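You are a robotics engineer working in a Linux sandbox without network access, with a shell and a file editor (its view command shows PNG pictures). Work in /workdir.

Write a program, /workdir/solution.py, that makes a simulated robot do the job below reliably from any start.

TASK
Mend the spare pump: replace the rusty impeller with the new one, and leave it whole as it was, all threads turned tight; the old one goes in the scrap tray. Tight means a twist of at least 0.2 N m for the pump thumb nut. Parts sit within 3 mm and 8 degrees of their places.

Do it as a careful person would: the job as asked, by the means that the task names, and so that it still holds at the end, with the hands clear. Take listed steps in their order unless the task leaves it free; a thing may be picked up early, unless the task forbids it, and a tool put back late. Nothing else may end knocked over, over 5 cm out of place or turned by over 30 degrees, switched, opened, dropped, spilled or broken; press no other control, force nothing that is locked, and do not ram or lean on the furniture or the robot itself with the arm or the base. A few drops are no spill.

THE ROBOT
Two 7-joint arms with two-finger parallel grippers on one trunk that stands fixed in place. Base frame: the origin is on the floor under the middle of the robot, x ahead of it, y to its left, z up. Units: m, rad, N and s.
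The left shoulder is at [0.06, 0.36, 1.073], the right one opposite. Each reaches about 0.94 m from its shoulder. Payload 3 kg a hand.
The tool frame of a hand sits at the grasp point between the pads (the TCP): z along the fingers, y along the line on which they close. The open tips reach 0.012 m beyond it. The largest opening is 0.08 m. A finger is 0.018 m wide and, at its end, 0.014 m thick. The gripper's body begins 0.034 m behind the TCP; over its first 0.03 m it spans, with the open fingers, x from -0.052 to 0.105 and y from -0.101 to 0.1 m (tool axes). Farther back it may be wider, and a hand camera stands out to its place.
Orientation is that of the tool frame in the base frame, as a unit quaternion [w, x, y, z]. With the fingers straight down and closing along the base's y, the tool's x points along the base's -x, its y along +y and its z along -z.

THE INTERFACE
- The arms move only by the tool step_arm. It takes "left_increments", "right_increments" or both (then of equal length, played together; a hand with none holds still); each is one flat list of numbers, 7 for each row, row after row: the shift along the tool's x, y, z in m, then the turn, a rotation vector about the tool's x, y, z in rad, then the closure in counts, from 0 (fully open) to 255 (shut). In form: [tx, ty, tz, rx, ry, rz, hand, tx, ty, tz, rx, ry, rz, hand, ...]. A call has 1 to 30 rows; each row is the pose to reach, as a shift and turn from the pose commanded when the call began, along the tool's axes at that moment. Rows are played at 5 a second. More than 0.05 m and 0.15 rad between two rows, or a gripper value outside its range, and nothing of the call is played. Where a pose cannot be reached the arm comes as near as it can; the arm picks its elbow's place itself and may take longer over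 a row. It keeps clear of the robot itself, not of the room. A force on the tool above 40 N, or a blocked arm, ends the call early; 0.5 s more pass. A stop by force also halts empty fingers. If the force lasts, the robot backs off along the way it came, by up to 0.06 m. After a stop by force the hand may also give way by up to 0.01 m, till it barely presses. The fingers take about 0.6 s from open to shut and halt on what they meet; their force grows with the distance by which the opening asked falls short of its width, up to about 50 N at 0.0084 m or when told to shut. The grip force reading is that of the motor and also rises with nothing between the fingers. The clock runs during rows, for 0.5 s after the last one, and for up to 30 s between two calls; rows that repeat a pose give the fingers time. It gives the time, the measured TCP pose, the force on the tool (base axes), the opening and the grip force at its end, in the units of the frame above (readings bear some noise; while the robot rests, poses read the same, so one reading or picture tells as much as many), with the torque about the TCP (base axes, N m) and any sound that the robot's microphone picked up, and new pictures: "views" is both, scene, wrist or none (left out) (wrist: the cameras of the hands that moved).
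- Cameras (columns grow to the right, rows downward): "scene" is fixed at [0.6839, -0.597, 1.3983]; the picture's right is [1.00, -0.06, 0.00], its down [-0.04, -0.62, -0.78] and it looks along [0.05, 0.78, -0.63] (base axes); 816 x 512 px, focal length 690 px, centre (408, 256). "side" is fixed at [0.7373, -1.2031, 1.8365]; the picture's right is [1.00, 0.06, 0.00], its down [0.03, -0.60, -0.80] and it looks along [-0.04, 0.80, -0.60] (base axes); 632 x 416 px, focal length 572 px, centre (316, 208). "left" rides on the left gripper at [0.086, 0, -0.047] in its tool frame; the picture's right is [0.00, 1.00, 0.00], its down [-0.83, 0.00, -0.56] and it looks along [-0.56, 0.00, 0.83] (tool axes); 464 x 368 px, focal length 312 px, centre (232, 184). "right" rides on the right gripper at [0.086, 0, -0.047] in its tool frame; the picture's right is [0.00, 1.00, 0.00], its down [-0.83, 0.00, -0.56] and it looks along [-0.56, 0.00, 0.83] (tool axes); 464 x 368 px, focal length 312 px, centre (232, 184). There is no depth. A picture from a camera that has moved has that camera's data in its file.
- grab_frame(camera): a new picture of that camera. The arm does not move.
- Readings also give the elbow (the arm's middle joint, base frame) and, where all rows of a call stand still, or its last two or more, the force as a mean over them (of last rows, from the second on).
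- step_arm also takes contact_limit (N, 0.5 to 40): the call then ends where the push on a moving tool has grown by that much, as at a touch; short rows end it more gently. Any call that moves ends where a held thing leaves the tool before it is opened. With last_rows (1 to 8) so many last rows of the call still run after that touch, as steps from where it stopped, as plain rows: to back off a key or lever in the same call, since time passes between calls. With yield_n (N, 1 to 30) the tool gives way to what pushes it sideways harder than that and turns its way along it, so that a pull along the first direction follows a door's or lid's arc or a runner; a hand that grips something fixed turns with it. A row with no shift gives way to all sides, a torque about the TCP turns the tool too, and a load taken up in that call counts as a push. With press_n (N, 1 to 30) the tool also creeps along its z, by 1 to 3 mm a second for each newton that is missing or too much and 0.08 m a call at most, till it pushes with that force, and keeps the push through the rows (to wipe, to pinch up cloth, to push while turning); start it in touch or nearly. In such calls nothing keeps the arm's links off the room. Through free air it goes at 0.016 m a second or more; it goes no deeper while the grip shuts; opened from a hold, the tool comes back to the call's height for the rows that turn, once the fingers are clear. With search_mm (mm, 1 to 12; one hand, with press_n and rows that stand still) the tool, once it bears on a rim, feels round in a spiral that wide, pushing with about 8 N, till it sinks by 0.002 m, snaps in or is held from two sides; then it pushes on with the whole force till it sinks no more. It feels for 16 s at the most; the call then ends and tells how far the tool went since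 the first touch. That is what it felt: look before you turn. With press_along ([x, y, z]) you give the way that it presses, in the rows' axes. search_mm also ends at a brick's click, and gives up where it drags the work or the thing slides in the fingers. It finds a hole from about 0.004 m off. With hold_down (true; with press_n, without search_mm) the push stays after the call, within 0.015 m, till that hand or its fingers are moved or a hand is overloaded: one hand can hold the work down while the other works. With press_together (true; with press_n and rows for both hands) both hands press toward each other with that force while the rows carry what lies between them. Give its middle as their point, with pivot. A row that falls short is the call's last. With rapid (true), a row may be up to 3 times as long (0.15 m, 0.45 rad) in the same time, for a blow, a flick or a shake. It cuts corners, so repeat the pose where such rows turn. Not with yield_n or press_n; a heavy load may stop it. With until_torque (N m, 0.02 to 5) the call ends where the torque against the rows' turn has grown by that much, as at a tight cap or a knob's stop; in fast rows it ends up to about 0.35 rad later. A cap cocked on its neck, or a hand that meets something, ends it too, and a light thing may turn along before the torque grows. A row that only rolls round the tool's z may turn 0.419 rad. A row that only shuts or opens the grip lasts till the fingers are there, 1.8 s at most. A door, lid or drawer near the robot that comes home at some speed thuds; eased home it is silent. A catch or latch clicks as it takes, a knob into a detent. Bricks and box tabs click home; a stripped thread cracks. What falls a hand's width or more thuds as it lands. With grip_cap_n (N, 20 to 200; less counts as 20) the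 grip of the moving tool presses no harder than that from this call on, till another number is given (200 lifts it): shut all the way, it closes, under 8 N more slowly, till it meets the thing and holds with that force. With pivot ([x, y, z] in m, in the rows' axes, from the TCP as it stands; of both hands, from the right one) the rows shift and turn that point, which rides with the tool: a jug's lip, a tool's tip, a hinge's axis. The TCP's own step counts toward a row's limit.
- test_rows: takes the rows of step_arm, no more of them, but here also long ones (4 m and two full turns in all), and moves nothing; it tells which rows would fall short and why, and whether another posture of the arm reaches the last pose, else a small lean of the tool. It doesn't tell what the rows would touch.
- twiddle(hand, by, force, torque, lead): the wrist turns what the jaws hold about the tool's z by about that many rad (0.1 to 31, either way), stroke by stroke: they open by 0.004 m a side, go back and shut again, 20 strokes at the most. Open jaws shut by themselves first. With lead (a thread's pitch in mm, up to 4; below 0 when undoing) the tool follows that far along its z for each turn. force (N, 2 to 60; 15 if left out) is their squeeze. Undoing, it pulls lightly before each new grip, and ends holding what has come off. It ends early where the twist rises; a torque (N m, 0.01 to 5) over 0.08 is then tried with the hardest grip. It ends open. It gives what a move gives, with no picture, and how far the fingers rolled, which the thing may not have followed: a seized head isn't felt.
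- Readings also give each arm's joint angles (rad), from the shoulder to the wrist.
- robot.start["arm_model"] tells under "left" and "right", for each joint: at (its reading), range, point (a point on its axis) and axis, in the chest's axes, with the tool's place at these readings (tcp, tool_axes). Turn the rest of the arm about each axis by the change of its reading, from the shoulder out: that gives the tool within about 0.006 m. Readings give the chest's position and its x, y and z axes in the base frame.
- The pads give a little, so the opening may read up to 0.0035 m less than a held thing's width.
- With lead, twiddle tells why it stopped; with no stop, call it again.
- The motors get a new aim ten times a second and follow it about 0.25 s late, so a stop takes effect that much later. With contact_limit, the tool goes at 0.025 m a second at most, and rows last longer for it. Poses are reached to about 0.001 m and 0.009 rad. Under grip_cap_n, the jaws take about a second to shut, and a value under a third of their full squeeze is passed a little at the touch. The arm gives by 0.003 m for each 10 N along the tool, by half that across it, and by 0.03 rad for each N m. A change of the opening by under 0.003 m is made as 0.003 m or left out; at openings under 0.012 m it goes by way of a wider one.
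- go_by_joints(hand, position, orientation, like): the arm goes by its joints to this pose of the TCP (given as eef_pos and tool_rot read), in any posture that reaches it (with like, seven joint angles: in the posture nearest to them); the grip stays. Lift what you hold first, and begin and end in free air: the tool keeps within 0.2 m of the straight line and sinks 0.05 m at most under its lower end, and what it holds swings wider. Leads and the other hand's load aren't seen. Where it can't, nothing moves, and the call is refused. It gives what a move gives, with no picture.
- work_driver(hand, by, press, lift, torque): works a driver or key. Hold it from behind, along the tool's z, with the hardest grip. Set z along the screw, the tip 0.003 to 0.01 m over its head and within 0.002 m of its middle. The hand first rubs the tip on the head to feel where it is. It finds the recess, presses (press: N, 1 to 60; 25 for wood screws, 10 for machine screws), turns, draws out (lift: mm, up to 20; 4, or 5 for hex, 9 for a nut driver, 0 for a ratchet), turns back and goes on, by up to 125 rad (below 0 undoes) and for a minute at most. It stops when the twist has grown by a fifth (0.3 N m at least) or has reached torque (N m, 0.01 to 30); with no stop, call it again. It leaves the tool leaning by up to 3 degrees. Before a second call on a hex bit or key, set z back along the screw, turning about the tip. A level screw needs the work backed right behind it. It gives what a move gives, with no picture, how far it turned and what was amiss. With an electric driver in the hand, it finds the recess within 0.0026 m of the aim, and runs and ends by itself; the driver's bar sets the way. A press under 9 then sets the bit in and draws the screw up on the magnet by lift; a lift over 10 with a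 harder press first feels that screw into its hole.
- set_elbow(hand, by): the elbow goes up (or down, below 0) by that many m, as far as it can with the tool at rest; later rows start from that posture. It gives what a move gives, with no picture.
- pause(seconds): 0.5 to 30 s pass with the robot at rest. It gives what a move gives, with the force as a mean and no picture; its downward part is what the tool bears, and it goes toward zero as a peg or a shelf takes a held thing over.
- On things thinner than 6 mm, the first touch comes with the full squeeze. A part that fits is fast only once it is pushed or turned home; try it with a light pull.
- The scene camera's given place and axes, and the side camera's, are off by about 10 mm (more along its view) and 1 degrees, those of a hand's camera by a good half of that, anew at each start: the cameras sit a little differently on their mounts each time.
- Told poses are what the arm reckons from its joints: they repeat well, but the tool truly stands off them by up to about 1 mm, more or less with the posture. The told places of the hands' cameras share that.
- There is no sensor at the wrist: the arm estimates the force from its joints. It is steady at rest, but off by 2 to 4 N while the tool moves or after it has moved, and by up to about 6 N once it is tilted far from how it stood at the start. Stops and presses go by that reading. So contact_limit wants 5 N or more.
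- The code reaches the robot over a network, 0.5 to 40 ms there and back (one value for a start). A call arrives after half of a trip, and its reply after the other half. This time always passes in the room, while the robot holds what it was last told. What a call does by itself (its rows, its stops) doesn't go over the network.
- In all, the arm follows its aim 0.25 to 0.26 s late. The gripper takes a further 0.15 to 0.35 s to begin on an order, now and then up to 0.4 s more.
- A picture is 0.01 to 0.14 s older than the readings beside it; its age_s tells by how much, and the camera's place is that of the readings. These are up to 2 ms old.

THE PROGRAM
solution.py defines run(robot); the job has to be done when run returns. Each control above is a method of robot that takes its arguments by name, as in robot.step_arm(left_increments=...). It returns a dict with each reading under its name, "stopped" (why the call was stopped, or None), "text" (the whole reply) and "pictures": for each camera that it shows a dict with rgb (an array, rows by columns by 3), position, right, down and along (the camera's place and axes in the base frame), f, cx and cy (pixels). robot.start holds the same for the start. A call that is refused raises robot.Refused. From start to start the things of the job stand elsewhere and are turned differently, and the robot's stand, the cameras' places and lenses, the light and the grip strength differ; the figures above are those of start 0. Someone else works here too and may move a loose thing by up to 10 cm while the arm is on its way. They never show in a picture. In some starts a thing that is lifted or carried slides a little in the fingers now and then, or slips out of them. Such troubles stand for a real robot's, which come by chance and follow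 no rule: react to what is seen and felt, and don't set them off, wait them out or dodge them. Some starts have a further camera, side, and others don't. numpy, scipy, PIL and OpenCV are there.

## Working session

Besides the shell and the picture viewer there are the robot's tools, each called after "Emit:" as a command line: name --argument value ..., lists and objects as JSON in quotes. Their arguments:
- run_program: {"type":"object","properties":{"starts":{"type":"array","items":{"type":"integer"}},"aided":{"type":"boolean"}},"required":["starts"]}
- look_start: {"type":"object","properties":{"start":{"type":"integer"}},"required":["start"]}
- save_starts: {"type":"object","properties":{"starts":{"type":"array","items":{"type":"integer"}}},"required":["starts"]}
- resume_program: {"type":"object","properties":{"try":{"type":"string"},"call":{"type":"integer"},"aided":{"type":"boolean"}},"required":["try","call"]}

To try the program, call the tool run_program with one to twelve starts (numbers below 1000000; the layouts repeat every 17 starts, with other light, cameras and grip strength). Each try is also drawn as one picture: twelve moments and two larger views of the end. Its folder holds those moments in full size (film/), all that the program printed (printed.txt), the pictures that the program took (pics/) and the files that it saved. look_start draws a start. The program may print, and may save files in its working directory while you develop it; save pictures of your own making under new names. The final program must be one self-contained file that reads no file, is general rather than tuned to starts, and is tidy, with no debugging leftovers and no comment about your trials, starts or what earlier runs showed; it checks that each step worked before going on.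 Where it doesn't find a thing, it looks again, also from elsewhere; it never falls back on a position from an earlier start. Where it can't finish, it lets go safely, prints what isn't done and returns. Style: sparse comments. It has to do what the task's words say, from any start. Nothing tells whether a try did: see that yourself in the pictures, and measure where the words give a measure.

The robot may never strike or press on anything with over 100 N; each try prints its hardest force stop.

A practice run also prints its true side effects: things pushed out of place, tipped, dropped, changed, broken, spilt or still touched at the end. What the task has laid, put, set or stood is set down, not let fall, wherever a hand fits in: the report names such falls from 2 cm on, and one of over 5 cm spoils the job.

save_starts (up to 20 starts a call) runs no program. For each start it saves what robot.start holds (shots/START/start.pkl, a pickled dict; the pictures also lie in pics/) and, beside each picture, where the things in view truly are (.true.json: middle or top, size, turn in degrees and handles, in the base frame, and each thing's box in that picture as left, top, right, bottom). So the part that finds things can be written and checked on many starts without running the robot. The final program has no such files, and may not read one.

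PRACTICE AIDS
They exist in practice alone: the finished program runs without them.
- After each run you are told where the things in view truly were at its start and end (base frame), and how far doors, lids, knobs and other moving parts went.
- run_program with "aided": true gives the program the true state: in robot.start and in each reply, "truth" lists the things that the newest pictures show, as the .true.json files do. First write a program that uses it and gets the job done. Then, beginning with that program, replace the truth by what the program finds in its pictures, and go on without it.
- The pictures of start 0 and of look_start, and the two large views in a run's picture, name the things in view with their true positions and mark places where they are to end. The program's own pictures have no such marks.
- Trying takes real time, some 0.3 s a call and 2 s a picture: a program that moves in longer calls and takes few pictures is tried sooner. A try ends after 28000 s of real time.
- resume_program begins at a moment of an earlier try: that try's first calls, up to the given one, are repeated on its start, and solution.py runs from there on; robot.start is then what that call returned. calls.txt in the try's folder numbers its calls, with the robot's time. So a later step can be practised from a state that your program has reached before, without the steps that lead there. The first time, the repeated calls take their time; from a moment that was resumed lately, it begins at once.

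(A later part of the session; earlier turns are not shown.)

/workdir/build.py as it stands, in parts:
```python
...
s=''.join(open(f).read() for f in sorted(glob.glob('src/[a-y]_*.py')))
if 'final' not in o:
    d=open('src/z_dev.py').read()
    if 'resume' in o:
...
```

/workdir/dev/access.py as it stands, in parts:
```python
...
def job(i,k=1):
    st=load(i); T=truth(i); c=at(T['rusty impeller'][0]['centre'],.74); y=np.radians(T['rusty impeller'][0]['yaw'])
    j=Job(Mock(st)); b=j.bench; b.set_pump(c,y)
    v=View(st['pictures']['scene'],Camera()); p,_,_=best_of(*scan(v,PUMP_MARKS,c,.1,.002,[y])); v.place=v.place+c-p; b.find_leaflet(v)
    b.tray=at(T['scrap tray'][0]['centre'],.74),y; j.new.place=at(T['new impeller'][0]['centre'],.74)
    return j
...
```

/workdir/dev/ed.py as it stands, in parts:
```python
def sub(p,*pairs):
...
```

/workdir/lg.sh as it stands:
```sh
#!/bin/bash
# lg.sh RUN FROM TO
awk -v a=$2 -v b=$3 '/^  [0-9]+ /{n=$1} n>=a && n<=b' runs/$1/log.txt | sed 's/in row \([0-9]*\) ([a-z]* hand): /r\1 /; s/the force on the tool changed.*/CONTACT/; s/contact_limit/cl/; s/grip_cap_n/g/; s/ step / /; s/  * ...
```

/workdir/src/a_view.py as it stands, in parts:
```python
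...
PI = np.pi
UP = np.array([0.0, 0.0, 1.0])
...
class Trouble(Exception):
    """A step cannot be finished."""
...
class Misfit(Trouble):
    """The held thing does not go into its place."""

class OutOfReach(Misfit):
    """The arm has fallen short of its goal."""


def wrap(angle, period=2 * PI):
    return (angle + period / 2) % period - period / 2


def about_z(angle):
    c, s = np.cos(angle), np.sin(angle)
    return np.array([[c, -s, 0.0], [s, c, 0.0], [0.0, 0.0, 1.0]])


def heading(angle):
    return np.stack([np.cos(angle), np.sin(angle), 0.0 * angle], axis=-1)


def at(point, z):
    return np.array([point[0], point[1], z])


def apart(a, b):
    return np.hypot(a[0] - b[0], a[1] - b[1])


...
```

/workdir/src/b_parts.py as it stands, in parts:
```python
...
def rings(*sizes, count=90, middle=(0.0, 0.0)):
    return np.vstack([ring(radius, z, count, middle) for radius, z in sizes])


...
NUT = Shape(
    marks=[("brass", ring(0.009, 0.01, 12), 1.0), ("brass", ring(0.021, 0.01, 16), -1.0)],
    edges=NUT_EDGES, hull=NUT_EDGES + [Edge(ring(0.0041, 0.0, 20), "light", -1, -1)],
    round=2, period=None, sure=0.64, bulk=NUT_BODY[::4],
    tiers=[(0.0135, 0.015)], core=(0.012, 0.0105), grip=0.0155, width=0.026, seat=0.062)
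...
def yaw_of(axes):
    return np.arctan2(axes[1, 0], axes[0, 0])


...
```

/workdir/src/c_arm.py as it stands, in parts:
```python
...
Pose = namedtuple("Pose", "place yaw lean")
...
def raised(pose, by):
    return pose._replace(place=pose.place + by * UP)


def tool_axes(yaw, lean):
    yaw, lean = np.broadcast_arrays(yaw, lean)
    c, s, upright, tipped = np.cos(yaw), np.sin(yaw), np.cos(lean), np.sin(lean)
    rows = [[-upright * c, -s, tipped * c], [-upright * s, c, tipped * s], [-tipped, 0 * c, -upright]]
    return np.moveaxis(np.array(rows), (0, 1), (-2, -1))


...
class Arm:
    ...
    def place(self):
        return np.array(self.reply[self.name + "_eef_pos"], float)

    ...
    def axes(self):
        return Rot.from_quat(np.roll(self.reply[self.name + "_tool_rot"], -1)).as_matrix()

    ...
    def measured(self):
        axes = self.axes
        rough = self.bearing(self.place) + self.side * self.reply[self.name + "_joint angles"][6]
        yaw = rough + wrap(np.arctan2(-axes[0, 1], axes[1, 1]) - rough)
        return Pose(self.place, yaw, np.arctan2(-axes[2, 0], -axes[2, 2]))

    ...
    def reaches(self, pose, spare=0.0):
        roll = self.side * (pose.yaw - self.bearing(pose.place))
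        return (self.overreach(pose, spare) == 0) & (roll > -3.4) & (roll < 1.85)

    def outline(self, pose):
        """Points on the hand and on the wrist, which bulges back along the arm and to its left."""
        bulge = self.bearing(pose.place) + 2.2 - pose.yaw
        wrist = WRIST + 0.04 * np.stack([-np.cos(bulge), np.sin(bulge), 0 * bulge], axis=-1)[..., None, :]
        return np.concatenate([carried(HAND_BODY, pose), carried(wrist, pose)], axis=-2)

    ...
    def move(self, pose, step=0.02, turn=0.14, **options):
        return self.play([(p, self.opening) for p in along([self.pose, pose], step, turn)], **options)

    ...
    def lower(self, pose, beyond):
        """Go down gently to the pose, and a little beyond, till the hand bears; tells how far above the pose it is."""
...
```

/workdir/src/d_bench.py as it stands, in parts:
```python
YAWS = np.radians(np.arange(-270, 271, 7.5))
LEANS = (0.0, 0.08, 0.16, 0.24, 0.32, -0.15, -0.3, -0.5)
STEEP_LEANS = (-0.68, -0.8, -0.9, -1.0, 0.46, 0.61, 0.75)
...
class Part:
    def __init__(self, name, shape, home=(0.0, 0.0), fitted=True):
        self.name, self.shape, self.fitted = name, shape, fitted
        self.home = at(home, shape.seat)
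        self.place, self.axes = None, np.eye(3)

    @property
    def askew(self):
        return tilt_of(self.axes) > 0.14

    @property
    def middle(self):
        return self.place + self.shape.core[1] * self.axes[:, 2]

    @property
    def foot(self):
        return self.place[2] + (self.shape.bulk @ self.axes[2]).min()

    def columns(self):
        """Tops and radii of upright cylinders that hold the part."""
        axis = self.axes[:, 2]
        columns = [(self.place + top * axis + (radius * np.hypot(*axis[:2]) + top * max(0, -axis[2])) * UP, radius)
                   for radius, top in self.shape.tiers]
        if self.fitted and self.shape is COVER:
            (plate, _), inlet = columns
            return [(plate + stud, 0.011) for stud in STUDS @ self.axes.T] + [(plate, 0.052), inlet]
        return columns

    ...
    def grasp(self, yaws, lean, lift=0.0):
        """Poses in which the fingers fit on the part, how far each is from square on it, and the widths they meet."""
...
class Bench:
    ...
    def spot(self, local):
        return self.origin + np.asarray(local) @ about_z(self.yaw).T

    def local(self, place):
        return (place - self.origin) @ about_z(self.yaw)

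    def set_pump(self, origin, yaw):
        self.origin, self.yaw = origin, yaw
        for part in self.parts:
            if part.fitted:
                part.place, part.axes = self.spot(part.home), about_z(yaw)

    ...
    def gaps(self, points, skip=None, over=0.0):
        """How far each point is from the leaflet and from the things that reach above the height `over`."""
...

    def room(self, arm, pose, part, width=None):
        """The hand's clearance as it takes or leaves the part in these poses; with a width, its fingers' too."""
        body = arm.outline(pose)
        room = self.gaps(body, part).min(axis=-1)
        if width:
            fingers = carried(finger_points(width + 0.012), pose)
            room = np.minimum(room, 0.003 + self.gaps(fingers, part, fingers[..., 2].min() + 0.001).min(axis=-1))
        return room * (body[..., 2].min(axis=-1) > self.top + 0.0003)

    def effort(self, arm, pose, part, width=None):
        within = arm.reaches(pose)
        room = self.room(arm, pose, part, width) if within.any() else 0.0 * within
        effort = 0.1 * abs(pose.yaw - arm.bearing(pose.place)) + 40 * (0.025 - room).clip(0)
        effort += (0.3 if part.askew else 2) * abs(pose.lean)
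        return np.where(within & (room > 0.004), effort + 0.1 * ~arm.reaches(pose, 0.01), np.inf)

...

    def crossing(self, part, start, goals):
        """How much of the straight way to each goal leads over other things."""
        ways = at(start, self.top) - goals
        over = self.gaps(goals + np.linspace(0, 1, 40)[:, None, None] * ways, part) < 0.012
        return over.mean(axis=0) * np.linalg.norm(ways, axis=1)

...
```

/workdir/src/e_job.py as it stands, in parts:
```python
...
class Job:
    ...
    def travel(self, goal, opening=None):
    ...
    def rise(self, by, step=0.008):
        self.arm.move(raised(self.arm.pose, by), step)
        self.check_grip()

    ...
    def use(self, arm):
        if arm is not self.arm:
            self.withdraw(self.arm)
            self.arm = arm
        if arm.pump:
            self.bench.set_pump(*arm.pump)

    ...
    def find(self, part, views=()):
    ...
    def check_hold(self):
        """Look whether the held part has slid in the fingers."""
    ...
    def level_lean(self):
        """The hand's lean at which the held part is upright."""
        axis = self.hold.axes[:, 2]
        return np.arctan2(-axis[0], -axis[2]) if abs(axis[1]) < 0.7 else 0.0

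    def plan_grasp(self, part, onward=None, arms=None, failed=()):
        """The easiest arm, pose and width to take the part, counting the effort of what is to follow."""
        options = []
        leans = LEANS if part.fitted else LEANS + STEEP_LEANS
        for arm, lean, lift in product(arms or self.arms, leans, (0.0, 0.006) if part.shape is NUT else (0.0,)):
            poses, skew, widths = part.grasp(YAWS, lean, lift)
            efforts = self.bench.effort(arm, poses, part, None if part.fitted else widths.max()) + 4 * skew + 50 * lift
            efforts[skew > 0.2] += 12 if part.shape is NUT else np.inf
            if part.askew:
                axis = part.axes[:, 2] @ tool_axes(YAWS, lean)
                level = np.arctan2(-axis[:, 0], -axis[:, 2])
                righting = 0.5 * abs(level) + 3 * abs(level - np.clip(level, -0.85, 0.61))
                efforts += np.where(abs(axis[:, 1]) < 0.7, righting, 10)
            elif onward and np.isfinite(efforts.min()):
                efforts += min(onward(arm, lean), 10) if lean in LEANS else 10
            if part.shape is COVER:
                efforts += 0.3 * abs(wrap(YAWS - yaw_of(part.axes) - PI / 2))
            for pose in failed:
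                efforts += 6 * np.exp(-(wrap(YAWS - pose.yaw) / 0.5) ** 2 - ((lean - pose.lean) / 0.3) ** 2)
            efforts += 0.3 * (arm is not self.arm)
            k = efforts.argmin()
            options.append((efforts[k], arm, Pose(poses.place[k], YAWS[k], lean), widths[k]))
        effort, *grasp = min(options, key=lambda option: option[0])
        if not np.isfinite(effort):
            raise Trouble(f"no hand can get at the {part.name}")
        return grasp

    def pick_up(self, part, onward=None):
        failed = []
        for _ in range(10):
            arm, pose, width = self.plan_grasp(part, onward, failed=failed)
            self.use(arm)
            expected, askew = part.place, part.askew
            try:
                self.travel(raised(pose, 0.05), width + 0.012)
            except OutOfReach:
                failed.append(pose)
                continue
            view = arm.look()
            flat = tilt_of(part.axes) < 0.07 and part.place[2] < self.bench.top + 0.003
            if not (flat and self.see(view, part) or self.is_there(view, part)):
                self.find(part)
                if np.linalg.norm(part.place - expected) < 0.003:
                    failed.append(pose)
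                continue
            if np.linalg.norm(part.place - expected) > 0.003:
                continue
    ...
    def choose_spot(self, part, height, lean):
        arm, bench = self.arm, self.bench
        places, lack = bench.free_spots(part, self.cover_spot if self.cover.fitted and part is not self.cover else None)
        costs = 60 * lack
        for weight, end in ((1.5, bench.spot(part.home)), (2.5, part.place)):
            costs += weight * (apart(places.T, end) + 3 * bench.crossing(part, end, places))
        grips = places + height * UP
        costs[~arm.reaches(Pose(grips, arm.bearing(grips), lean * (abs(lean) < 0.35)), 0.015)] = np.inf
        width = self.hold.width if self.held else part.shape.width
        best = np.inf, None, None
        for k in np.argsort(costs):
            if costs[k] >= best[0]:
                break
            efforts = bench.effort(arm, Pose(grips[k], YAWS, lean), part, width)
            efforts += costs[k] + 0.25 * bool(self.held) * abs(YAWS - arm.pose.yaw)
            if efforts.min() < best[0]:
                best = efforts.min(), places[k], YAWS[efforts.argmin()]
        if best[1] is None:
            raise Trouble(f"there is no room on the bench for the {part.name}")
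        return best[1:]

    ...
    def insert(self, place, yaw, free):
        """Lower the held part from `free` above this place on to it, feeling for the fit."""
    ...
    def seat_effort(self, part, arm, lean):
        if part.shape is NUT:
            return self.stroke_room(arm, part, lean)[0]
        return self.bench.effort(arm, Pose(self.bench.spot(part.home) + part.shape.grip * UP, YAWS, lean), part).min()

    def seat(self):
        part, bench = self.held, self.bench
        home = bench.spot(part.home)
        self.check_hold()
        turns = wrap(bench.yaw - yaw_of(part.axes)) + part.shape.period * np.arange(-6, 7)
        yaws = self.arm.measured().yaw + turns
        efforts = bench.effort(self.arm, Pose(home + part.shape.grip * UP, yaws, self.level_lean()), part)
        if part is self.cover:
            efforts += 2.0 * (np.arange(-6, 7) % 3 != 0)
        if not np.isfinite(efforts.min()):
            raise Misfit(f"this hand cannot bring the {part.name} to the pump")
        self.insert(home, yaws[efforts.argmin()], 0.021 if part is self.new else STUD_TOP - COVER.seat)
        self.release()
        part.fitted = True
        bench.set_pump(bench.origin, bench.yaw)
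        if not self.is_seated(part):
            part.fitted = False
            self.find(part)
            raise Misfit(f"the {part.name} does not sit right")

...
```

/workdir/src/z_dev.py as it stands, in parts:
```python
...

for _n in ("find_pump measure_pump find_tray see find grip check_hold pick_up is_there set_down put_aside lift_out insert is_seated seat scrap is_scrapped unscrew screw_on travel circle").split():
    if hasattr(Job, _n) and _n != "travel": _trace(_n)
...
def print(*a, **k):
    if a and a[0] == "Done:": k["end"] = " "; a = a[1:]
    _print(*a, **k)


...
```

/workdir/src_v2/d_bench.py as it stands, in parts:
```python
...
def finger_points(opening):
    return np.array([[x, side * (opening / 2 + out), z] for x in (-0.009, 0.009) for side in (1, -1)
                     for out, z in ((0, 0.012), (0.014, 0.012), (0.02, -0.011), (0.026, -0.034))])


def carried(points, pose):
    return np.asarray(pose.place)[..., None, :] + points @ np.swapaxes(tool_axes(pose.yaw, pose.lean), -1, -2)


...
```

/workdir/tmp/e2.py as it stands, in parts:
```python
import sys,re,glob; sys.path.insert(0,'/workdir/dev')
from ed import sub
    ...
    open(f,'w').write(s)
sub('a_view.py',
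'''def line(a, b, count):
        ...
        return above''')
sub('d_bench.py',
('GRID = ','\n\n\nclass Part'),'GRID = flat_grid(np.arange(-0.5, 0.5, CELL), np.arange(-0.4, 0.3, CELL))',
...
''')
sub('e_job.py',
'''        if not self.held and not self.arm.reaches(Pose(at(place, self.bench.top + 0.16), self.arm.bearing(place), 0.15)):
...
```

Emit:
run_program --starts '[46,47,48,49,50,51,56,57,59,60]' --aided true

```text
start 46: the program ran to its end; ended at 668 s after 307 calls; force stops 0; side effects: none; picture: runs/027_start46/film.png
truly, at the start (base frame, m): new impeller middle [0.635, -0.277, 0.758], turned -123.0 degrees; clear pump cover middle [0.669, -0.095, 0.812], turned -45.0 degrees; pump thumb nut middle [0.702, -0.062, 0.809], turned -45.0 degrees; pump thumb nut middle [0.605, -0.088, 0.809], turned -45.0 degrees; pump thumb nut middle [0.676, -0.159, 0.809], turned -45.0 degrees; rusty impeller middle [0.661, -0.103, 0.791], turned -45.0 degrees; scrap top [0.495, 0.099, 0.744], turned -45.0 degrees; scrap tray middle [0.495, 0.099, 0.755], turned -45.0 degrees; leaflet middle [0.847, 0.045, 0.873], turned -40.0 degrees
truly, at the end (base frame, m): new impeller middle [0.661, -0.102, 0.791], turned -106.0 degrees; clear pump cover middle [0.669, -0.096, 0.812], turned -45.0 degrees; pump thumb nut middle [0.702, -0.062, 0.809], turned 59.0 degrees; pump thumb nut middle [0.605, -0.088, 0.809], turned 111.0 degrees; pump thumb nut middle [0.676, -0.159, 0.809], turned 96.0 degrees; rusty impeller middle [0.491, 0.096, 0.762], turned -60.0 degrees; scrap top [0.495, 0.099, 0.744], turned -45.0 degrees
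0 1 2 3 4 5 6 7 8 9 10

start 47: the program ran to its end; ended at 654 s after 305 calls; force stops 0; side effects: none; picture: runs/027_start47/film.png
truly, at the start (base frame, m): new impeller middle [0.809, -0.192, 0.758], turned -72.0 degrees; clear pump cover middle [0.669, -0.024, 0.812], turned -45.0 degrees; pump thumb nut middle [0.702, 0.009, 0.809], turned -45.0 degrees; pump thumb nut middle [0.605, -0.017, 0.809], turned -45.0 degrees; pump thumb nut middle [0.676, -0.088, 0.809], turned -45.0 degrees; rusty impeller middle [0.661, -0.032, 0.791], turned -45.0 degrees; scrap top [0.495, 0.17, 0.744], turned -45.0 degrees; leaflet middle [0.729, 0.217, 0.873], turned -45.0 degrees; scrap tray middle [0.495, 0.17, 0.755], turned -45.0 degrees
truly, at the end (base frame, m): new impeller middle [0.661, -0.032, 0.791], turned -45.0 degrees; clear pump cover middle [0.669, -0.025, 0.812], turned -45.0 degrees; pump thumb nut middle [0.702, 0.009, 0.809], turned 98.0 degrees; pump thumb nut middle [0.605, -0.017, 0.809], turned 110.0 degrees; pump thumb nut middle [0.676, -0.088, 0.809], turned 16.0 degrees; rusty impeller middle [0.493, 0.164, 0.762], turned -68.0 degrees; scrap top [0.495, 0.17, 0.744], turned -45.0 degrees
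0 1 2 3 4 5 6 7 8 9 10

start 48: the program ran to its end; ended at 742 s after 371 calls; force stops 0; side effects: none; picture: runs/027_start48/film.png
truly, at the start (base frame, m): new impeller middle [0.732, -0.228, 0.758], turned 7.0 degrees; clear pump cover middle [0.775, -0.06, 0.812], turned -45.0 degrees; pump thumb nut middle [0.808, -0.026, 0.809], turned -45.0 degrees; pump thumb nut middle [0.711, -0.052, 0.809], turned -45.0 degrees; pump thumb nut middle [0.782, -0.123, 0.809], turned -45.0 degrees; rusty impeller middle [0.767, -0.067, 0.791], turned -45.0 degrees; scrap top [0.601, 0.134, 0.744], turned -45.0 degrees; scrap tray middle [0.601, 0.134, 0.755], turned -45.0 degrees; leaflet middle [0.83, 0.154, 0.873], turned -43.0 degrees
truly, at the end (base frame, m): new impeller middle [0.768, -0.067, 0.791], turned 15.0 degrees; clear pump cover middle [0.774, -0.06, 0.812], turned -45.0 degrees; pump thumb nut middle [0.808, -0.026, 0.809], turned 22.0 degrees; pump thumb nut middle [0.711, -0.052, 0.809], turned 112.0 degrees; pump thumb nut middle [0.782, -0.123, 0.809], turned 99.0 degrees; rusty impeller middle [0.6, 0.131, 0.762], turned -60.0 degrees; scrap top [0.601, 0.134, 0.744], turned -45.0 degrees
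0 1 2 3 4 5 6 7 8 9 10

start 49: the program ran to its end; ended at 741 s after 380 calls; force stops 0; side effects: none; picture: runs/027_start49/film.png
truly, at the start (base frame, m): new impeller middle [0.763, -0.331, 0.758], turned 110.0 degrees; clear pump cover middle [0.704, -0.059, 0.812], turned -45.0 degrees; pump thumb nut middle [0.738, -0.026, 0.809], turned -45.0 degrees; pump thumb nut middle [0.64, -0.052, 0.809], turned -45.0 degrees; pump thumb nut middle [0.712, -0.123, 0.809], turned -45.0 degrees; rusty impeller middle [0.697, -0.067, 0.791], turned -45.0 degrees; scrap top [0.53, 0.134, 0.744], turned -45.0 degrees; scrap tray middle [0.53, 0.134, 0.755], turned -45.0 degrees; leaflet middle [0.92, -0.008, 0.873], turned -42.0 degrees
truly, at the end (base frame, m): new impeller middle [0.697, -0.067, 0.791], turned 135.0 degrees; clear pump cover middle [0.705, -0.059, 0.812], turned -45.0 degrees; pump thumb nut middle [0.738, -0.026, 0.809], turned 87.0 degrees; pump thumb nut middle [0.64, -0.052, 0.809], turned 111.0 degrees; pump thumb nut middle [0.712, -0.123, 0.809], turned 9.0 degrees; rusty impeller middle [0.53, 0.131, 0.762], turned -68.0 degrees; scrap top [0.53, 0.134, 0.744], turned -45.0 degrees
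0 1 2 3 4 5 6 7 8 9 10

start 50: the program ran to its end; ended at 645 s after 302 calls; force stops 0; side effects: none; picture: runs/027_start50/film.png
truly, at the start (base frame, m): new impeller middle [0.813, -0.293, 0.758], turned -20.0 degrees; clear pump cover middle [0.704, -0.06, 0.812], turned -45.0 degrees; pump thumb nut middle [0.738, -0.026, 0.809], turned -45.0 degrees; pump thumb nut middle [0.64, -0.052, 0.809], turned -45.0 degrees; pump thumb nut middle [0.711, -0.123, 0.809], turned -45.0 degrees; rusty impeller middle [0.696, -0.067, 0.791], turned -45.0 degrees; scrap top [0.53, 0.134, 0.744], turned -45.0 degrees; scrap tray middle [0.53, 0.134, 0.755], turned -45.0 degrees; leaflet middle [0.907, 0.071, 0.873], turned -48.0 degrees
truly, at the end (base frame, m): new impeller middle [0.696, -0.067, 0.791], turned 15.0 degrees; clear pump cover middle [0.704, -0.06, 0.812], turned -45.0 degrees; pump thumb nut middle [0.738, -0.026, 0.809], turned 87.0 degrees; pump thumb nut middle [0.64, -0.052, 0.809], turned 115.0 degrees; pump thumb nut middle [0.711, -0.123, 0.809], turned 19.0 degrees; rusty impeller middle [0.529, 0.131, 0.762], turned -68.0 degrees; scrap top [0.53, 0.134, 0.744], turned -45.0 degrees
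0 1 2 3 4 5 6 7 8 9 10

start 51: the program ran to its end; ended at 695 s after 330 calls; force stops 0; side effects: none; picture: runs/027_start51/film.png
truly, at the start (base frame, m): new impeller middle [0.777, -0.11, 0.758], turned -174.0 degrees; clear pump cover middle [0.74, 0.047, 0.812], turned -45.0 degrees; pump thumb nut middle [0.773, 0.08, 0.809], turned -45.0 degrees; pump thumb nut middle [0.676, 0.054, 0.809], turned -45.0 degrees; pump thumb nut middle [0.747, -0.017, 0.809], turned -45.0 degrees; rusty impeller middle [0.732, 0.039, 0.791], turned -45.0 degrees; scrap top [0.566, 0.24, 0.744], turned -45.0 degrees; scrap tray middle [0.566, 0.24, 0.755], turned -45.0 degrees; leaflet middle [0.914, 0.251, 0.873], turned -46.0 degrees
truly, at the end (base frame, m): new impeller middle [0.732, 0.039, 0.791], turned -165.0 degrees; clear pump cover middle [0.721, 0.042, 0.812], turned 75.0 degrees; pump thumb nut middle [0.773, 0.08, 0.809], turned 75.0 degrees; pump thumb nut middle [0.676, 0.054, 0.809], turned 114.0 degrees; pump thumb nut middle [0.747, -0.017, 0.809], turned 127.0 degrees; rusty impeller middle [0.564, 0.243, 0.762], turned -45.0 degrees; scrap top [0.566, 0.24, 0.744], turned -45.0 degrees
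0 1 2 3 4 5 6 ! 192 insert Lost('the cover slipped from the fingers')
7 8 9 10

start 56: the program ran to its end; ended at 903 s after 475 calls; force stops 0; side effects: none; picture: runs/027_start56/film.png
truly, at the start (base frame, m): new impeller middle [0.674, -0.25, 0.758], turned 63.0 degrees; clear pump cover middle [0.656, -0.09, 0.812], turned -90.0 degrees; pump thumb nut middle [0.703, -0.09, 0.809], turned -90.0 degrees; pump thumb nut middle [0.616, -0.04, 0.809], turned -90.0 degrees; pump thumb nut middle [0.616, -0.14, 0.809], turned -90.0 degrees; rusty impeller middle [0.645, -0.09, 0.791], turned -90.0 degrees; scrap top [0.67, 0.17, 0.744], turned -90.0 degrees; scrap tray middle [0.67, 0.17, 0.755], turned -90.0 degrees; leaflet middle [0.846, -0.018, 0.873], turned -88.0 degrees; steel top platen middle [0.56, -0.56, 0.77], turned -90.0 degrees
truly, at the end (base frame, m): new impeller middle [0.645, -0.09, 0.791], turned -150.0 degrees; clear pump cover middle [0.656, -0.09, 0.812], turned -90.0 degrees; pump thumb nut middle [0.703, -0.09, 0.809], turned -45.0 degrees; pump thumb nut middle [0.616, -0.04, 0.809], turned 57.0 degrees; pump thumb nut middle [0.616, -0.14, 0.809], turned -145.0 degrees; rusty impeller middle [0.667, 0.168, 0.762], turned -90.0 degrees; scrap top [0.67, 0.17, 0.744], turned -90.0 degrees; steel top platen middle [0.56, -0.56, 0.77], turned -90.0 degrees; orange core sleeve middle [0.55, -0.66, 0.792], turned -90.0 degrees
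0 1 2 3 4 5 ! 214 insert Lost('the new impeller slipped from the fingers')
! 242 pick_up Misfit('the new impeller has to be stood in the open first')
6 7 8 9 ! 406 insert Lost('the first thumb nut slipped from the fingers')
! 421 pick_up Misfit('the first thumb nut has to be stood in the open first')
10

start 57: the program ran to its end; ended at 708 s after 354 calls; force stops 0; side effects: none; picture: runs/027_start57/film.png
truly, at the start (base frame, m): new impeller middle [0.49, -0.065, 0.758], turned -80.0 degrees; clear pump cover middle [0.669, -0.024, 0.812], turned -45.0 degrees; pump thumb nut middle [0.702, 0.009, 0.809], turned -45.0 degrees; pump thumb nut middle [0.605, -0.017, 0.809], turned -45.0 degrees; pump thumb nut middle [0.676, -0.088, 0.809], turned -45.0 degrees; rusty impeller middle [0.661, -0.032, 0.791], turned -45.0 degrees; scrap top [0.495, 0.17, 0.744], turned -45.0 degrees; scrap tray middle [0.495, 0.17, 0.755], turned -45.0 degrees; leaflet middle [0.802, 0.12, 0.873], turned -47.0 degrees
truly, at the end (base frame, m): new impeller middle [0.661, -0.032, 0.791], turned -105.0 degrees; clear pump cover middle [0.669, -0.023, 0.812], turned -45.0 degrees; pump thumb nut middle [0.702, 0.009, 0.809], turned -12.0 degrees; pump thumb nut middle [0.605, -0.017, 0.809], turned 68.0 degrees; pump thumb nut middle [0.676, -0.088, 0.809], turned 96.0 degrees; rusty impeller middle [0.493, 0.167, 0.762], turned -68.0 degrees; scrap top [0.495, 0.17, 0.744], turned -45.0 degrees
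0 1 2 3 4 5 6 7 8 9 10

start 59: the program ran to its end; ended at 741 s after 375 calls; force stops 0; side effects: none; picture: runs/027_start59/film.png
truly, at the start (base frame, m): new impeller middle [0.85, -0.252, 0.758], turned -105.0 degrees; clear pump cover middle [0.704, -0.059, 0.812], turned -45.0 degrees; pump thumb nut middle [0.738, -0.026, 0.809], turned -45.0 degrees; pump thumb nut middle [0.64, -0.052, 0.809], turned -45.0 degrees; pump thumb nut middle [0.712, -0.123, 0.809], turned -45.0 degrees; rusty impeller middle [0.697, -0.067, 0.791], turned -45.0 degrees; scrap top [0.53, 0.134, 0.744], turned -45.0 degrees; scrap tray middle [0.53, 0.134, 0.755], turned -45.0 degrees; leaflet middle [0.754, 0.156, 0.873], turned -45.0 degrees
truly, at the end (base frame, m): new impeller middle [0.697, -0.068, 0.791], turned -105.0 degrees; clear pump cover middle [0.704, -0.06, 0.812], turned -45.0 degrees; pump thumb nut middle [0.738, -0.026, 0.809], turned 123.0 degrees; pump thumb nut middle [0.64, -0.052, 0.809], turned 112.0 degrees; pump thumb nut middle [0.712, -0.123, 0.809], turned 103.0 degrees; rusty impeller middle [0.529, 0.131, 0.762], turned -67.0 degrees; scrap top [0.531, 0.135, 0.744], turned -45.0 degrees
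0 1 2 3 4 5 6 7 8 9 10

start 60: the program ran to its end; ended at 447 s after 240 calls; force stops 0; side effects: none; picture: runs/027_start60/film.png
truly, at the start (base frame, m): new impeller middle [0.767, -0.24, 0.758], turned -114.0 degrees; clear pump cover middle [0.775, -0.06, 0.812], turned -45.0 degrees; pump thumb nut middle [0.808, -0.026, 0.809], turned -45.0 degrees; pump thumb nut middle [0.711, -0.052, 0.809], turned -45.0 degrees; pump thumb nut middle [0.782, -0.123, 0.809], turned -45.0 degrees; rusty impeller middle [0.767, -0.067, 0.791], turned -45.0 degrees; scrap top [0.601, 0.134, 0.744], turned -45.0 degrees; scrap tray middle [0.601, 0.134, 0.755], turned -45.0 degrees; leaflet middle [0.879, 0.143, 0.873], turned -35.0 degrees
truly, at the end (base frame, m): new impeller middle [0.767, -0.068, 0.791], turned -105.0 degrees; clear pump cover middle [0.775, -0.06, 0.812], turned -45.0 degrees; pump thumb nut middle [0.826, -0.137, 0.748], turned -2.0 degrees; pump thumb nut middle [0.576, -0.074, 0.748], turned 136.0 degrees; pump thumb nut middle [0.825, -0.308, 0.748], turned 106.0 degrees; rusty impeller middle [0.6, 0.131, 0.762], turned -60.0 degrees; scrap top [0.601, 0.134, 0.744], turned -45.0 degrees
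0 1 2 3 4 5 6 7 ! 229 insert Lost('the third thumb nut slipped from the fingers')
! 237 pick_up Trouble('no hand can get at the third thumb nut')
Stopped: no hand can get at the third thumb nut. Not done: 8; 9; 10
```

```bash
cd /workdir && grep -h "nut .* -> " runs/01[5-9]_*/printed.txt runs/020_*/printed.txt | cut -c1-110; echo; grep -l "nut.*slipped" runs/*/printed.txt | while read f; do echo $f $(grep -o "! [0-9]* [a-z_]* Lost('[^']*nut[^']*" $f | cut -d' ' -f2,3 | tr '\n' ';'); done; ./lg.sh 027_start60 226 238 200; ./lg.sh 027_start51 186 215 170 | grep -v "^ [0-9]* pic"
```

```text
71 nut 15,-42,89 -> 679,2895,-726 t90 ! 71 put_aside Trouble('floor')
72 nut 50,-28,142 -> 49,-29,76 t0 1 
121 nut -240,-90,22 -> -239,-90,7 t0 2 
157 nut -18,-57,83 -> -12,-122,6 t180 regrasp regrasp 3 
462 nut 1,57,167 -> 11,29,68 t180 no: 473 is_there thumb nut 3
73 nut 46,-34,119 -> 51,-29,77 t0 1 
122 nut -89,-64,75 -> 388,-1647,-726 t90 ! 122 put_aside Trouble('floor')
72 nut 170,-101,22 -> 154,-92,8 t0 1 
108 nut -50,-30,160 -> -72,89,8 t0 2 
180 nut 53,15,100 -> 100,109,13 t90 ! 188 pick_up Trouble('no hand can get at the thumb nut 3')
72 nut 59,-25,104 -> 95,-9,14 t90 ! 80 pick_up Trouble('no hand can get at the thumb nut 1')
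108 nut -52,-31,137 -> -49,-29,77 t0 2 
157 nut 52,50,75 -> -47,128,7 t180 ! 165 pick_up Trouble('no hand can get at the thumb nut 3')
476 nut -50,-28,167 -> -127,-161,14 t90 regrasp regrasp 9 10 
72 nut 105,-29,47 -> 97,-29,8 t0 1 
108 nut -50,-30,143 -> -50,-29,77 t0 2 
157 nut 165,5,27 -> 145,11,8 t0 3 
422 nut 143,11,59 -> 144,10,8 t0 8 
480 nut -48,-43,92 -> -44,-115,7 t180 regrasp regrasp regrasp regrasp 9 
577 nut 96,-29,59 -> 97,-29,8 t0 10 

runs/016_start11/printed.txt 337 insert;
runs/017_start16/printed.txt
runs/021_start39/printed.txt 70 put_aside;
runs/021_start40/printed.txt 225 insert;
runs/021_start41/printed.txt 70 put_aside;224 insert;278 insert;
runs/027_start56/printed.txt 406 insert;
runs/027_start60/printed.txt 229 insert;
 226 pic right
= hold [4. 0. 17.] lean0.242 [(0.88, [-0.3, -1.1, -0.1]), (0.88, [-1.3, -4.7, -0.2]), (0.88, [0.7, 2.6, -0.0]), (0.9, [-0.3, -0.9, 3.9]), (0.22, [0.8, 2.5, 0.7])] 
> insert third thumb nut
 227 t428.1 r n16 [0.8195 -0.1131 0.8411] e [11.3 -85.4 -7.2] y75 l0.24 F [-0.1, -1.0, -0.6] w 0.0 T[4.5 -28.9 -98.6] y-2.0 t18 r8 the held thing left the tool
 228 t429.6 r n5 [0.8192 -0.1129 0.8412] e [-0.3 0.2 0.1] y75 l0.24 F [0.0, -0.1, 0.4] w 0.0 T[6.8 -24.1 -100.7] y-2.0 t0 
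 229 t430.9 r n1 [0.8192 -0.1128 0.8411] e [-0.3 0.3 0.] y75 l0.24 F [-0.1, 0.0, 0.2] w 0.038 
! insert Lost('the third thumb nut slipped from the fingers')
> find third thumb nut
 230 t433.5 r n10 [0.8064 -0.1283 0.8923] e [-0.4 0.4 0.] y178 l0.00 F [-0.4, -0.4, 0.5] w 0.0802 
 231 pic right
 232 t435.3 r n6 [0.8152 -0.1504 0.8723] e [0.2 -0.1 0.] y98 l0.00 F [-0.6, -0.8, 0.1] w 0.0802 
 233 pic right
 234 t437.1 r n6 [0.7868 -0.1239 0.8678] e [0.5 -0.1 0.5] y18 l0.00 F [-0.3, -0.9, 0.6] w 0.0802 
 235 pic right
 236 t439.0 r n6 [0.7939 -0.0853 0.8717] e [0. 0.2 -0.6] y-62 l0.00 F [0.0, -1.1, 0.9] w 0.0802 
 237 pic right
= circle 0.82 [0.826 -0.1386 0.7398] t2 T[0.3 1.6 0.7] y-2.0 t0
> pick_up third thumb nut
! pick_up Trouble('no hand can get at the third thumb nut')
 238 t442.4 r n2 [0.7937 -0.0852 0.9023] e [-0.2 0.3 0.] y-62 l0.00 F [-0.1, 0.2, -0.6] w 0.0802 cpu2.5 
= is_there True [(0.59, [-0.0, 0.4, 0.4])]
 187 t374.3 r n1 g=200 [0.6342 -0.0586 0.7704] e [0.3 0.4 0.2] y45 l0.00 F [-1.5, 1.1, 2.0] w 0.0357 
= grip True [(0.59, [-0.0, 0.4, 0.4])]
 188 t375.6 r n4 [0.6335 -0.059 0.785] e [-0.4 0. -0.2] y45 l0.00 F [0.0, 0.5, 0.6] w 0.0357 T[-0.1 -1.6 -30.] y-45.0 t0 
> seat cover
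= hold [0.6 0. 30.2] lean0.002 [(0.52, [-0.1, -0.1, -0.2]), (0.55, [-2.8, -2.9, 0.2]), (0.52, [2.7, 2.7, -0.2]), (0.38, [-0.4, -0.5, 2.3]), (0.15, [-1.5, -1.6, 1.1])] 
> insert cover
 190 t377.6 r n13 [0.659 -0.0324 0.8516] e [-72.9 -73.2 -10.] y45 l0.00 F [-1.9, 0.0, 0.7] w 0.0 T[-8.6 -16.2 -108.6] y-45.0 t3 r7 the held thing left the tool
 191 t379.1 r n5 [0.6589 -0.0325 0.8515] e [-0.1 -0.1 -0.1] y45 l0.01 F [-1.9, 0.0, 1.5] w 0.0 T[-8.5 -16.1 -108.5] y-45.0 t3 
 192 t380.4 r n1 [0.6589 -0.0325 0.8515] e [-0.1 -0.1 -0.1] y45 l0.01 F [-1.9, 0.0, 1.6] w 0.0477 
! insert Lost('the cover slipped from the fingers')
> find cover
 193 t382.3 r n7 [0.6366 -0.0052 0.905] e [-0.3 0.2 -0.4] y-52 l0.00 F [-1.6, 0.7, 0.9] w 0.0796 
 195 t384.1 r n6 [0.6285 -0.0499 0.9064] e [0.6 -0.3 1.] y29 l0.00 F [-1.3, 0.0, 1.8] w 0.0796 
 197 t385.9 r n6 [0.6703 -0.0666 0.9053] e [0.3 -0.7 -0.1] y109 l0.00 F [-1.9, 1.0, 1.8] w 0.0796 
 199 t387.6 r n6 [0.6931 -0.0268 0.905] e [-0.1 0.4 -0.4] y189 l0.00 F [-1.9, 0.3, 1.9] w 0.0796 
= circle 0.9 [0.6517 -0.0462 0.7433] t4 T[-0.1 -1.5 -0.2] y-45.0 t3
> pick_up cover
 201 t392.8 r n10 [0.6496 -0.047 0.8227] e [-0.4 0.5 -0.5] y38 l0.00 F [-1.2, 1.5, 1.4] w 0.0477 cpu2.5 
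= is_there True [(0.72, [-0.7, 0.9, -0.0])]
 203 t393.8 r n2 [0.65 -0.0476 0.8082] e [0. -0.1 0.] y38 l0.00 F [-0.7, 0.9, 2.4] w 0.0477 
 204 t396.7 r n12 cl=6 [0.6498 -0.0474 0.7732] e [-0.2 0.1 0.] y38 l0.00 F [-1.6, -0.8, 1.7] w 0.0477 
 205 t398.3 r n1 g=200 [0.6498 -0.0474 0.7731] e [-0.2 0.1 -0.1] y38 l0.00 F [-1.6, -0.7, 1.6] w 0.0355 
= grip True [(0.72, [-0.7, 0.9, -0.0])]
 206 t399.6 r n4 [0.6499 -0.0476 0.7883] e [-0.1 -0.1 0.1] y38 l0.00 F [-1.6, 0.6, -0.4] w 0.0355 T[0.5 -1. -29.3] y-45.0 t3 
> seat cover
= hold [-2.2 -0. 29.8] lean-0.071 [(0.42, [-0.4, -0.1, -0.2]), (0.43, [-3.5, -2.5, -0.2]), (0.4, [2.8, 2.3, -0.3]), (0.4, [-0.8, -0.5, 2.2]), (0.15, [-2.0, -1.6, -1.1])] 
> insert cover
 208 t405.0 r n23 [0.7317 0.0403 0.8616] e [0.1 -0.1 0.3] y157 l-0.07 F [-1.9, 1.6, 0.9] w 0.0355 T[0.6 -1.1 -30.6] y75.0 t1 
= hold [-2.2 -0. 29.8] lean-0.071 [(0.47, [0.4, -0.0, 0.0]), (0.47, [4.0, -1.5, 0.1]), (0.47, [-3.2, 1.5, -0.1]), (0.47, [0.5, -0.0, 3.7]), (0.16, [0.9, -0.3, -2.8])] 
 210 t406.1 r n3 [0.7318 0.0401 0.8537] e [0.2 -0.3 0.4] y157 l-0.07 F [-1.6, 1.7, 0.4] w 0.0355 T[0.5 -0.9 -30.7] y75.0 t1 
 211 t407.4 r n12 cl=6 [0.7314 0.0409 0.8486] e [-0.2 0.5 30.3] y157 l-0.07 F [-2.5, 0.8, 0.3] w 0.0355 T[0.9 -1.7 -30.6] y75.0 t1 r4 CONTACT
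 212 t410.3 r n11 cl=6 [0.7312 0.0408 0.8231] e [-0.4 0.4 4.8] y157 l-0.07 F [-1.6, 1.6, 2.2] w 0.0355 T[0.1 -1.6 -31.1] y75.0 t0 r11 CONTACT
 213 t411.2 r n1 [0.7312 0.0408 0.8232] e [-0.4 0.5 0.1] y157 l-0.07 F [-1.4, 1.6, 2.2] w 0.0475 
 214 t412.5 r n4 [0.7312 0.0405 0.8731] e [-0.4 0.2 0.] y157 l-0.07 F [-1.6, 1.9, 1.7] w 0.0475 
> is_seated cover
= is_seated True [(0.53, [0.4, 0.2, -0.6])]
```

```bash
cd /workdir && cat > dev/access2.py <<'E'
from access import *
def options(j,n):
    b=j.bench; best={}
    for arm,lean in product(j.arms,LEANS+STEEP_LEANS):
        for lift in (0,.006,.009):
            P0,skew,W=n.grasp(YAWS,lean,lift)
            for dx in (0,.006,-.006):
                P=P0._replace(place=P0.place+dx*heading(YAWS)); ok=arm.reaches(P)
                if not ok.any(): continue
                r=np.where(ok,b.room(arm,P,n,W.max()),0)
                best[lift,dx]=max(best.get((lift,dx),0),r.max())
        top=n.place[2]+(NUT.bulk@n.axes[2]).max()
        for dx in (0,.013,-.013):
            A=tool_axes(YAWS,lean); tip=A@[.009*np.sign(lean),0,.012]
            P=Pose(at(n.middle,top)+dx*(1 if lean==0 else .6)*heading(YAWS)-tip,YAWS,lean); ok=arm.reaches(P)
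            if ok.any(): best['rake']=max(best.get('rake',0),np.where(ok,b.room(arm,P,n,-.0119),0).max())
    f=lambda ks:max([best.get(k,0) for k in ks])
    base=[(0,0),(.006,0)]
    return f(base)>.004,f(base)>.0031,f(base+[(.009,0)])>.0031,f([k for k in best if k!='rake' and k[0]<.009] or [0])>.0031,f([k for k in best if k!='rake'] or [0])>.0031,f(list(best) or [0])>.0031
if __name__=='__main__':
    rng=np.random.default_rng(int(sys.argv[1])); J=[job(i) for i in range(17)]; out=[]; t=time.time()
    while time.time()-t<float(sys.argv[2]):
        i=rng.integers(17); j=J[i]; b=j.bench; b.set_pump(b.origin,b.yaw); k=rng.integers(3); n=j.nuts[k]
        for q in j.nuts[:k]: q.place=None
        loc=np.array([rng.uniform(.065,.11),rng.uniform(-.02,.005),0] if sys.argv[1]=='0' else [rng.uniform(-.13,.13),rng.uniform(.045,b.leaflet),0]); P=b.spot(loc)
        g=b.gaps(P+.01*UP,n,.008)
        if not .0135<g: continue
        z=.006*(b.gaps(P+.001*UP,n)<1e-6); kind=rng.choice([0,90,180])
        n.axes=Rot.from_rotvec(np.radians(kind)*heading(rng.uniform(0,7))).as_matrix(); n.place=P+UP*(z+{0:.0105,90:.0134,180:.0045}[kind])-.0105*n.axes[:,2]
        out.append((kind,*options(j,n)))
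    out=np.array(out,float)
    for kind in (0,90,180): print(kind,(out[:,0]==kind).sum(),out[out[:,0]==kind,1:].mean(0).round(2))
E
(python3 dev/access2.py 0 300 > tmp/m0.txt 2>&1 &  python3 dev/access2.py 1 300 > tmp/m1.txt 2>&1; wait); cat tmp/m0.txt tmp/m1.txt; ls runs/027_start60/pics | tail -8
```

```text
0 28 [0.21 0.32 0.43 0.61 0.64 1.  ]
90 21 [0.43 0.43 0.43 0.76 0.76 1.  ]
180 29 [0.14 0.24 0.24 0.48 0.48 1.  ]
0 26 [0.27 0.31 0.35 0.46 0.54 0.62]
90 28 [0.36 0.36 0.46 0.5  0.64 0.82]
180 22 [0.05 0.05 0.05 0.09 0.09 0.59]
269_right.json
269_right.png
271_right.json
271_right.png
273_right.json
273_right.png
275_right.json
275_right.png
```

```bash
cd /workdir && rm -rf src_v4 && cp -r src src_v4 && cat > tmp/e3.py <<'E'
import sys; sys.path.insert(0,'/workdir/dev')
from ed import sub
sub('d_bench.py',
'''    def columns(self):''','''    @property
    def crown(self):
        return self.place[2] + (self.shape.bulk @ self.axes[2]).max()

    def columns(self):''',
('    def room(self','        effort = 0.1 *'),
'''    def room(self, arm, pose, part, opening=None):
        """The hand's clearance as it takes or leaves the part in these poses; with an opening, its fingers' too."""
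        body = arm.outline(pose)
        room = self.gaps(body, part).min(axis=-1)
        if opening is not None:
            fingers = carried(finger_points(opening), pose)
            room = np.minimum(room, 0.003 + self.gaps(fingers, part, fingers[..., 2].min() + 0.001).min(axis=-1))
        return room * (body[..., 2].min(axis=-1) > self.top + 0.0003)

    def effort(self, arm, pose, part, opening=None):
        within = arm.reaches(pose)
        room = self.room(arm, pose, part, opening) if within.any() else 0.0 * within
''',
'''    def crossing(self''','''    def ways_out(self, part):
        """Shifts along which the part can slide on the bench, and how open it is where each ends."""
        shifts = rings((0.025, 0), (0.05, 0), (0.09, 0), (0.14, 0), count=24)
        foot = at(part.middle, part.foot + 0.002)
        ways = foot + np.linspace(0.1, 1, 10)[:, None, None] * shifts
        snug = min(part.shape.tiers[0][0], self.gaps(foot, part, foot[2])) - 0.001
        shifts = shifts[self.gaps(ways, part, foot[2]).min(axis=0) > snug]
        return shifts, self.gaps(at(foot, self.top + 0.045) + shifts, part).clip(0, 0.045)

    def crossing(self''')
sub('e_job.py',
'''            efforts = self.bench.effort(arm, poses, part, None if part.fitted else widths.max()) + 4 * skew + 50 * lift
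''','''            efforts = self.bench.effort(arm, poses, part, None if part.fitted else widths.max() + 0.012)
            efforts += 4 * skew + 50 * lift
''',
'        width = self.hold.width if self.held else part.shape.width\n','        opening = (self.hold.width if self.held else part.shape.width) + 0.012\n',
'Pose(grips[k], YAWS, lean), part, width)','Pose(grips[k], YAWS, lean), part, opening)',
'''                efforts += min(onward(arm, lean), 10) if''','''                efforts += np.minimum(onward(arm, lean), 10) if''',
'''            raise Trouble(f"no hand can get at the {part.name}")
        return grasp
''','''            raise Cornered(f"no hand can get at the {part.name}")
        return grasp

    def plan_drag(self, nut):
        """The easiest arm and pose to lay shut fingertips on the nut, and the shift that draws it into the open."""
        bench = self.bench
        shifts, openness = bench.ways_out(nut)
        options = [(np.inf,)]
        for arm, lean, ahead in product(self.arms, LEANS + STEEP_LEANS, (0.0, 0.007, -0.007)):
            tips = tool_axes(YAWS, lean) @ [0.009 * np.sign(lean), 0, 0.012]
            places = at(nut.middle, nut.crown) + ahead * heading(YAWS) - tips
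            efforts = bench.effort(arm, Pose(places, YAWS, lean), nut, 0.0) + 150 * abs(ahead)
            k = efforts.argmin()
            if np.isfinite(efforts[k]) and len(shifts):
                ways = places[k] + np.linspace(0.25, 1, 4)[:, None, None] * shifts
                costs = efforts[k] + bench.effort(arm, Pose(ways, YAWS[k], lean), nut, 0.0).max(axis=0) - 300 * openness
                costs += 20 * apart(ways[-1].T, arm.shoulder).clip(0.65) + 5 * np.linalg.norm(shifts, axis=1)
                options.append((costs.min(), arm, Pose(places[k], YAWS[k], lean), shifts[costs.argmin()]))
        cost, *drag = min(options, key=lambda option: option[0])
        if not np.isfinite(cost):
            raise Cornered(f"no hand can get at the {nut.name}")
        return drag

    def drag_out(self, nut):
        arm, pose, shift = self.plan_drag(nut)
        self.use(arm)
        self.travel(raised(pose, 0.03), 0.0)
        if abs(arm.lower(pose, 0.004)) < 0.003:
            arm.move(raised(arm.pose, -0.0015))
            arm.move(arm.pose._replace(place=arm.pose.place + shift), 0.004, contact_limit=20)
        self.rise(0.03, 0.005)
        nut.place = nut.place + 0.7 * shift
        self.find(nut)
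''',
'''            arm, pose, width = self.plan_grasp(part, onward, failed=failed)
            self.use(arm)
            expected''','''            try:
                arm, pose, width = self.plan_grasp(part, onward, failed=failed)
            except Cornered:
                if part.shape is not NUT:
                    raise
                self.drag_out(part)
                continue
            self.use(arm)
            expected''',
('''        return self.bench.effort(arm, Pose(self.bench.spot(part.home) + part.shape.grip * UP, YAWS, lean), part).min()''','''        if not np.isfinite(efforts.min()):
            raise Misfit(f"this hand cannot bring the {part.name} to the pump")'''),
'''        grip = self.bench.spot(part.home) + part.shape.grip * UP
        yaws = self.seat_yaws(part, YAWS[:, None]) if part is self.cover else YAWS
        return self.bench.effort(arm, Pose(grip, yaws, lean), part).min(axis=-1)

    def seat_yaws(self, part, yaw):
        """The hand's yaws that seat the part taken at this yaw; the cover goes back the way round it was."""
        alike = 2 * PI * np.arange(-1, 2) if part is self.cover else part.shape.period * np.arange(-6, 7)
        return yaw + wrap(self.bench.yaw - yaw_of(part.axes)) + alike

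    def seat(self):
        part, bench = self.held, self.bench
        home = bench.spot(part.home)
        self.check_hold()
        yaws = self.seat_yaws(part, self.arm.measured().yaw)
        efforts = bench.effort(self.arm, Pose(home + part.shape.grip * UP, yaws, self.level_lean()), part)
''')
sub('a_view.py','''class OutOfReach''','''class Cornered(Trouble):
    """There is no room for a hand round the thing."""


class OutOfReach''')
sub('z_dev.py','pick_up is_there','pick_up drag_out is_there')
E
python3 tmp/e3.py && python3 build.py resume=027_start60:8 stop=9 && cat > tmp/t1.py <<'E'
import sys; sys.path.insert(0,'dev')
from access import *
j=job(9); b=j.bench; n=j.nuts[2]
for q in j.nuts[:2]: q.place=None
n.fitted=False; n.place=np.array([0.826,-0.1386,0.7398])
t=time.time(); a,p,s=j.plan_drag(n); print(a.name,b.local(p.place),np.degrees(p.yaw-b.yaw),p.lean,s@about_z(b.yaw),time.time()-t)
E
python3 tmp/t1.py
```

```text
['#### step 8 tighten the third thumb nut call 218\n']
1671 lines
right [ 0.09041273 -0.00697413  0.02934816] 135.0 0.46 [ 0.01294095 -0.04829629  0.        ] 0.9636154174804688
```

Emit:
resume_program --try "027_start60" --call 218 --aided true

```text
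start 60: the program ran to its end; ended at 448 s after 23 calls; force stops 0; side effects: none; picture: runs/028_start60/film.png
truly, at the start (base frame, m): new impeller middle [0.767, -0.24, 0.758], turned -114.0 degrees; clear pump cover middle [0.775, -0.06, 0.812], turned -45.0 degrees; pump thumb nut middle [0.808, -0.026, 0.809], turned -45.0 degrees; pump thumb nut middle [0.711, -0.052, 0.809], turned -45.0 degrees; pump thumb nut middle [0.782, -0.123, 0.809], turned -45.0 degrees; rusty impeller middle [0.767, -0.067, 0.791], turned -45.0 degrees; scrap top [0.601, 0.134, 0.744], turned -45.0 degrees; scrap tray middle [0.601, 0.134, 0.755], turned -45.0 degrees; leaflet middle [0.879, 0.143, 0.873], turned -35.0 degrees
truly, at the end (base frame, m): new impeller middle [0.767, -0.068, 0.791], turned -105.0 degrees; clear pump cover middle [0.775, -0.06, 0.812], turned -45.0 degrees; pump thumb nut middle [0.847, -0.11, 0.747], turned -20.0 degrees; pump thumb nut middle [0.576, -0.074, 0.748], turned 136.0 degrees; pump thumb nut middle [0.825, -0.308, 0.748], turned 106.0 degrees; rusty impeller middle [0.6, 0.131, 0.762], turned -60.0 degrees; scrap top [0.601, 0.134, 0.744], turned -45.0 degrees
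! 230 insert Lost('the third thumb nut slipped from the fingers')
! 238 drag_out Cornered('no hand can get at the third thumb nut')
Stopped: no hand can get at the third thumb nut. Not done: 8; 9; 10
```

```bash
cd /workdir && ls runs/028_start60/pics/*.png | tail -4 && python3 - <<'E'
import cv2,glob,numpy as np
f=sorted(glob.glob('/workdir/runs/028_start60/pics/*right.png'))[-4:]
I=[cv2.resize(cv2.imread(x),None,fx=1.5,fy=1.5,interpolation=cv2.INTER_CUBIC) for x in f]
cv2.imwrite('/workdir/tmp/v.png',np.vstack([np.hstack(I[:2]),np.hstack(I[2:])]))
E
```

```text
runs/028_start60/pics/272_right.png
runs/028_start60/pics/274_right.png
runs/028_start60/pics/276_right.png
runs/028_start60/pics/278_right.png
```

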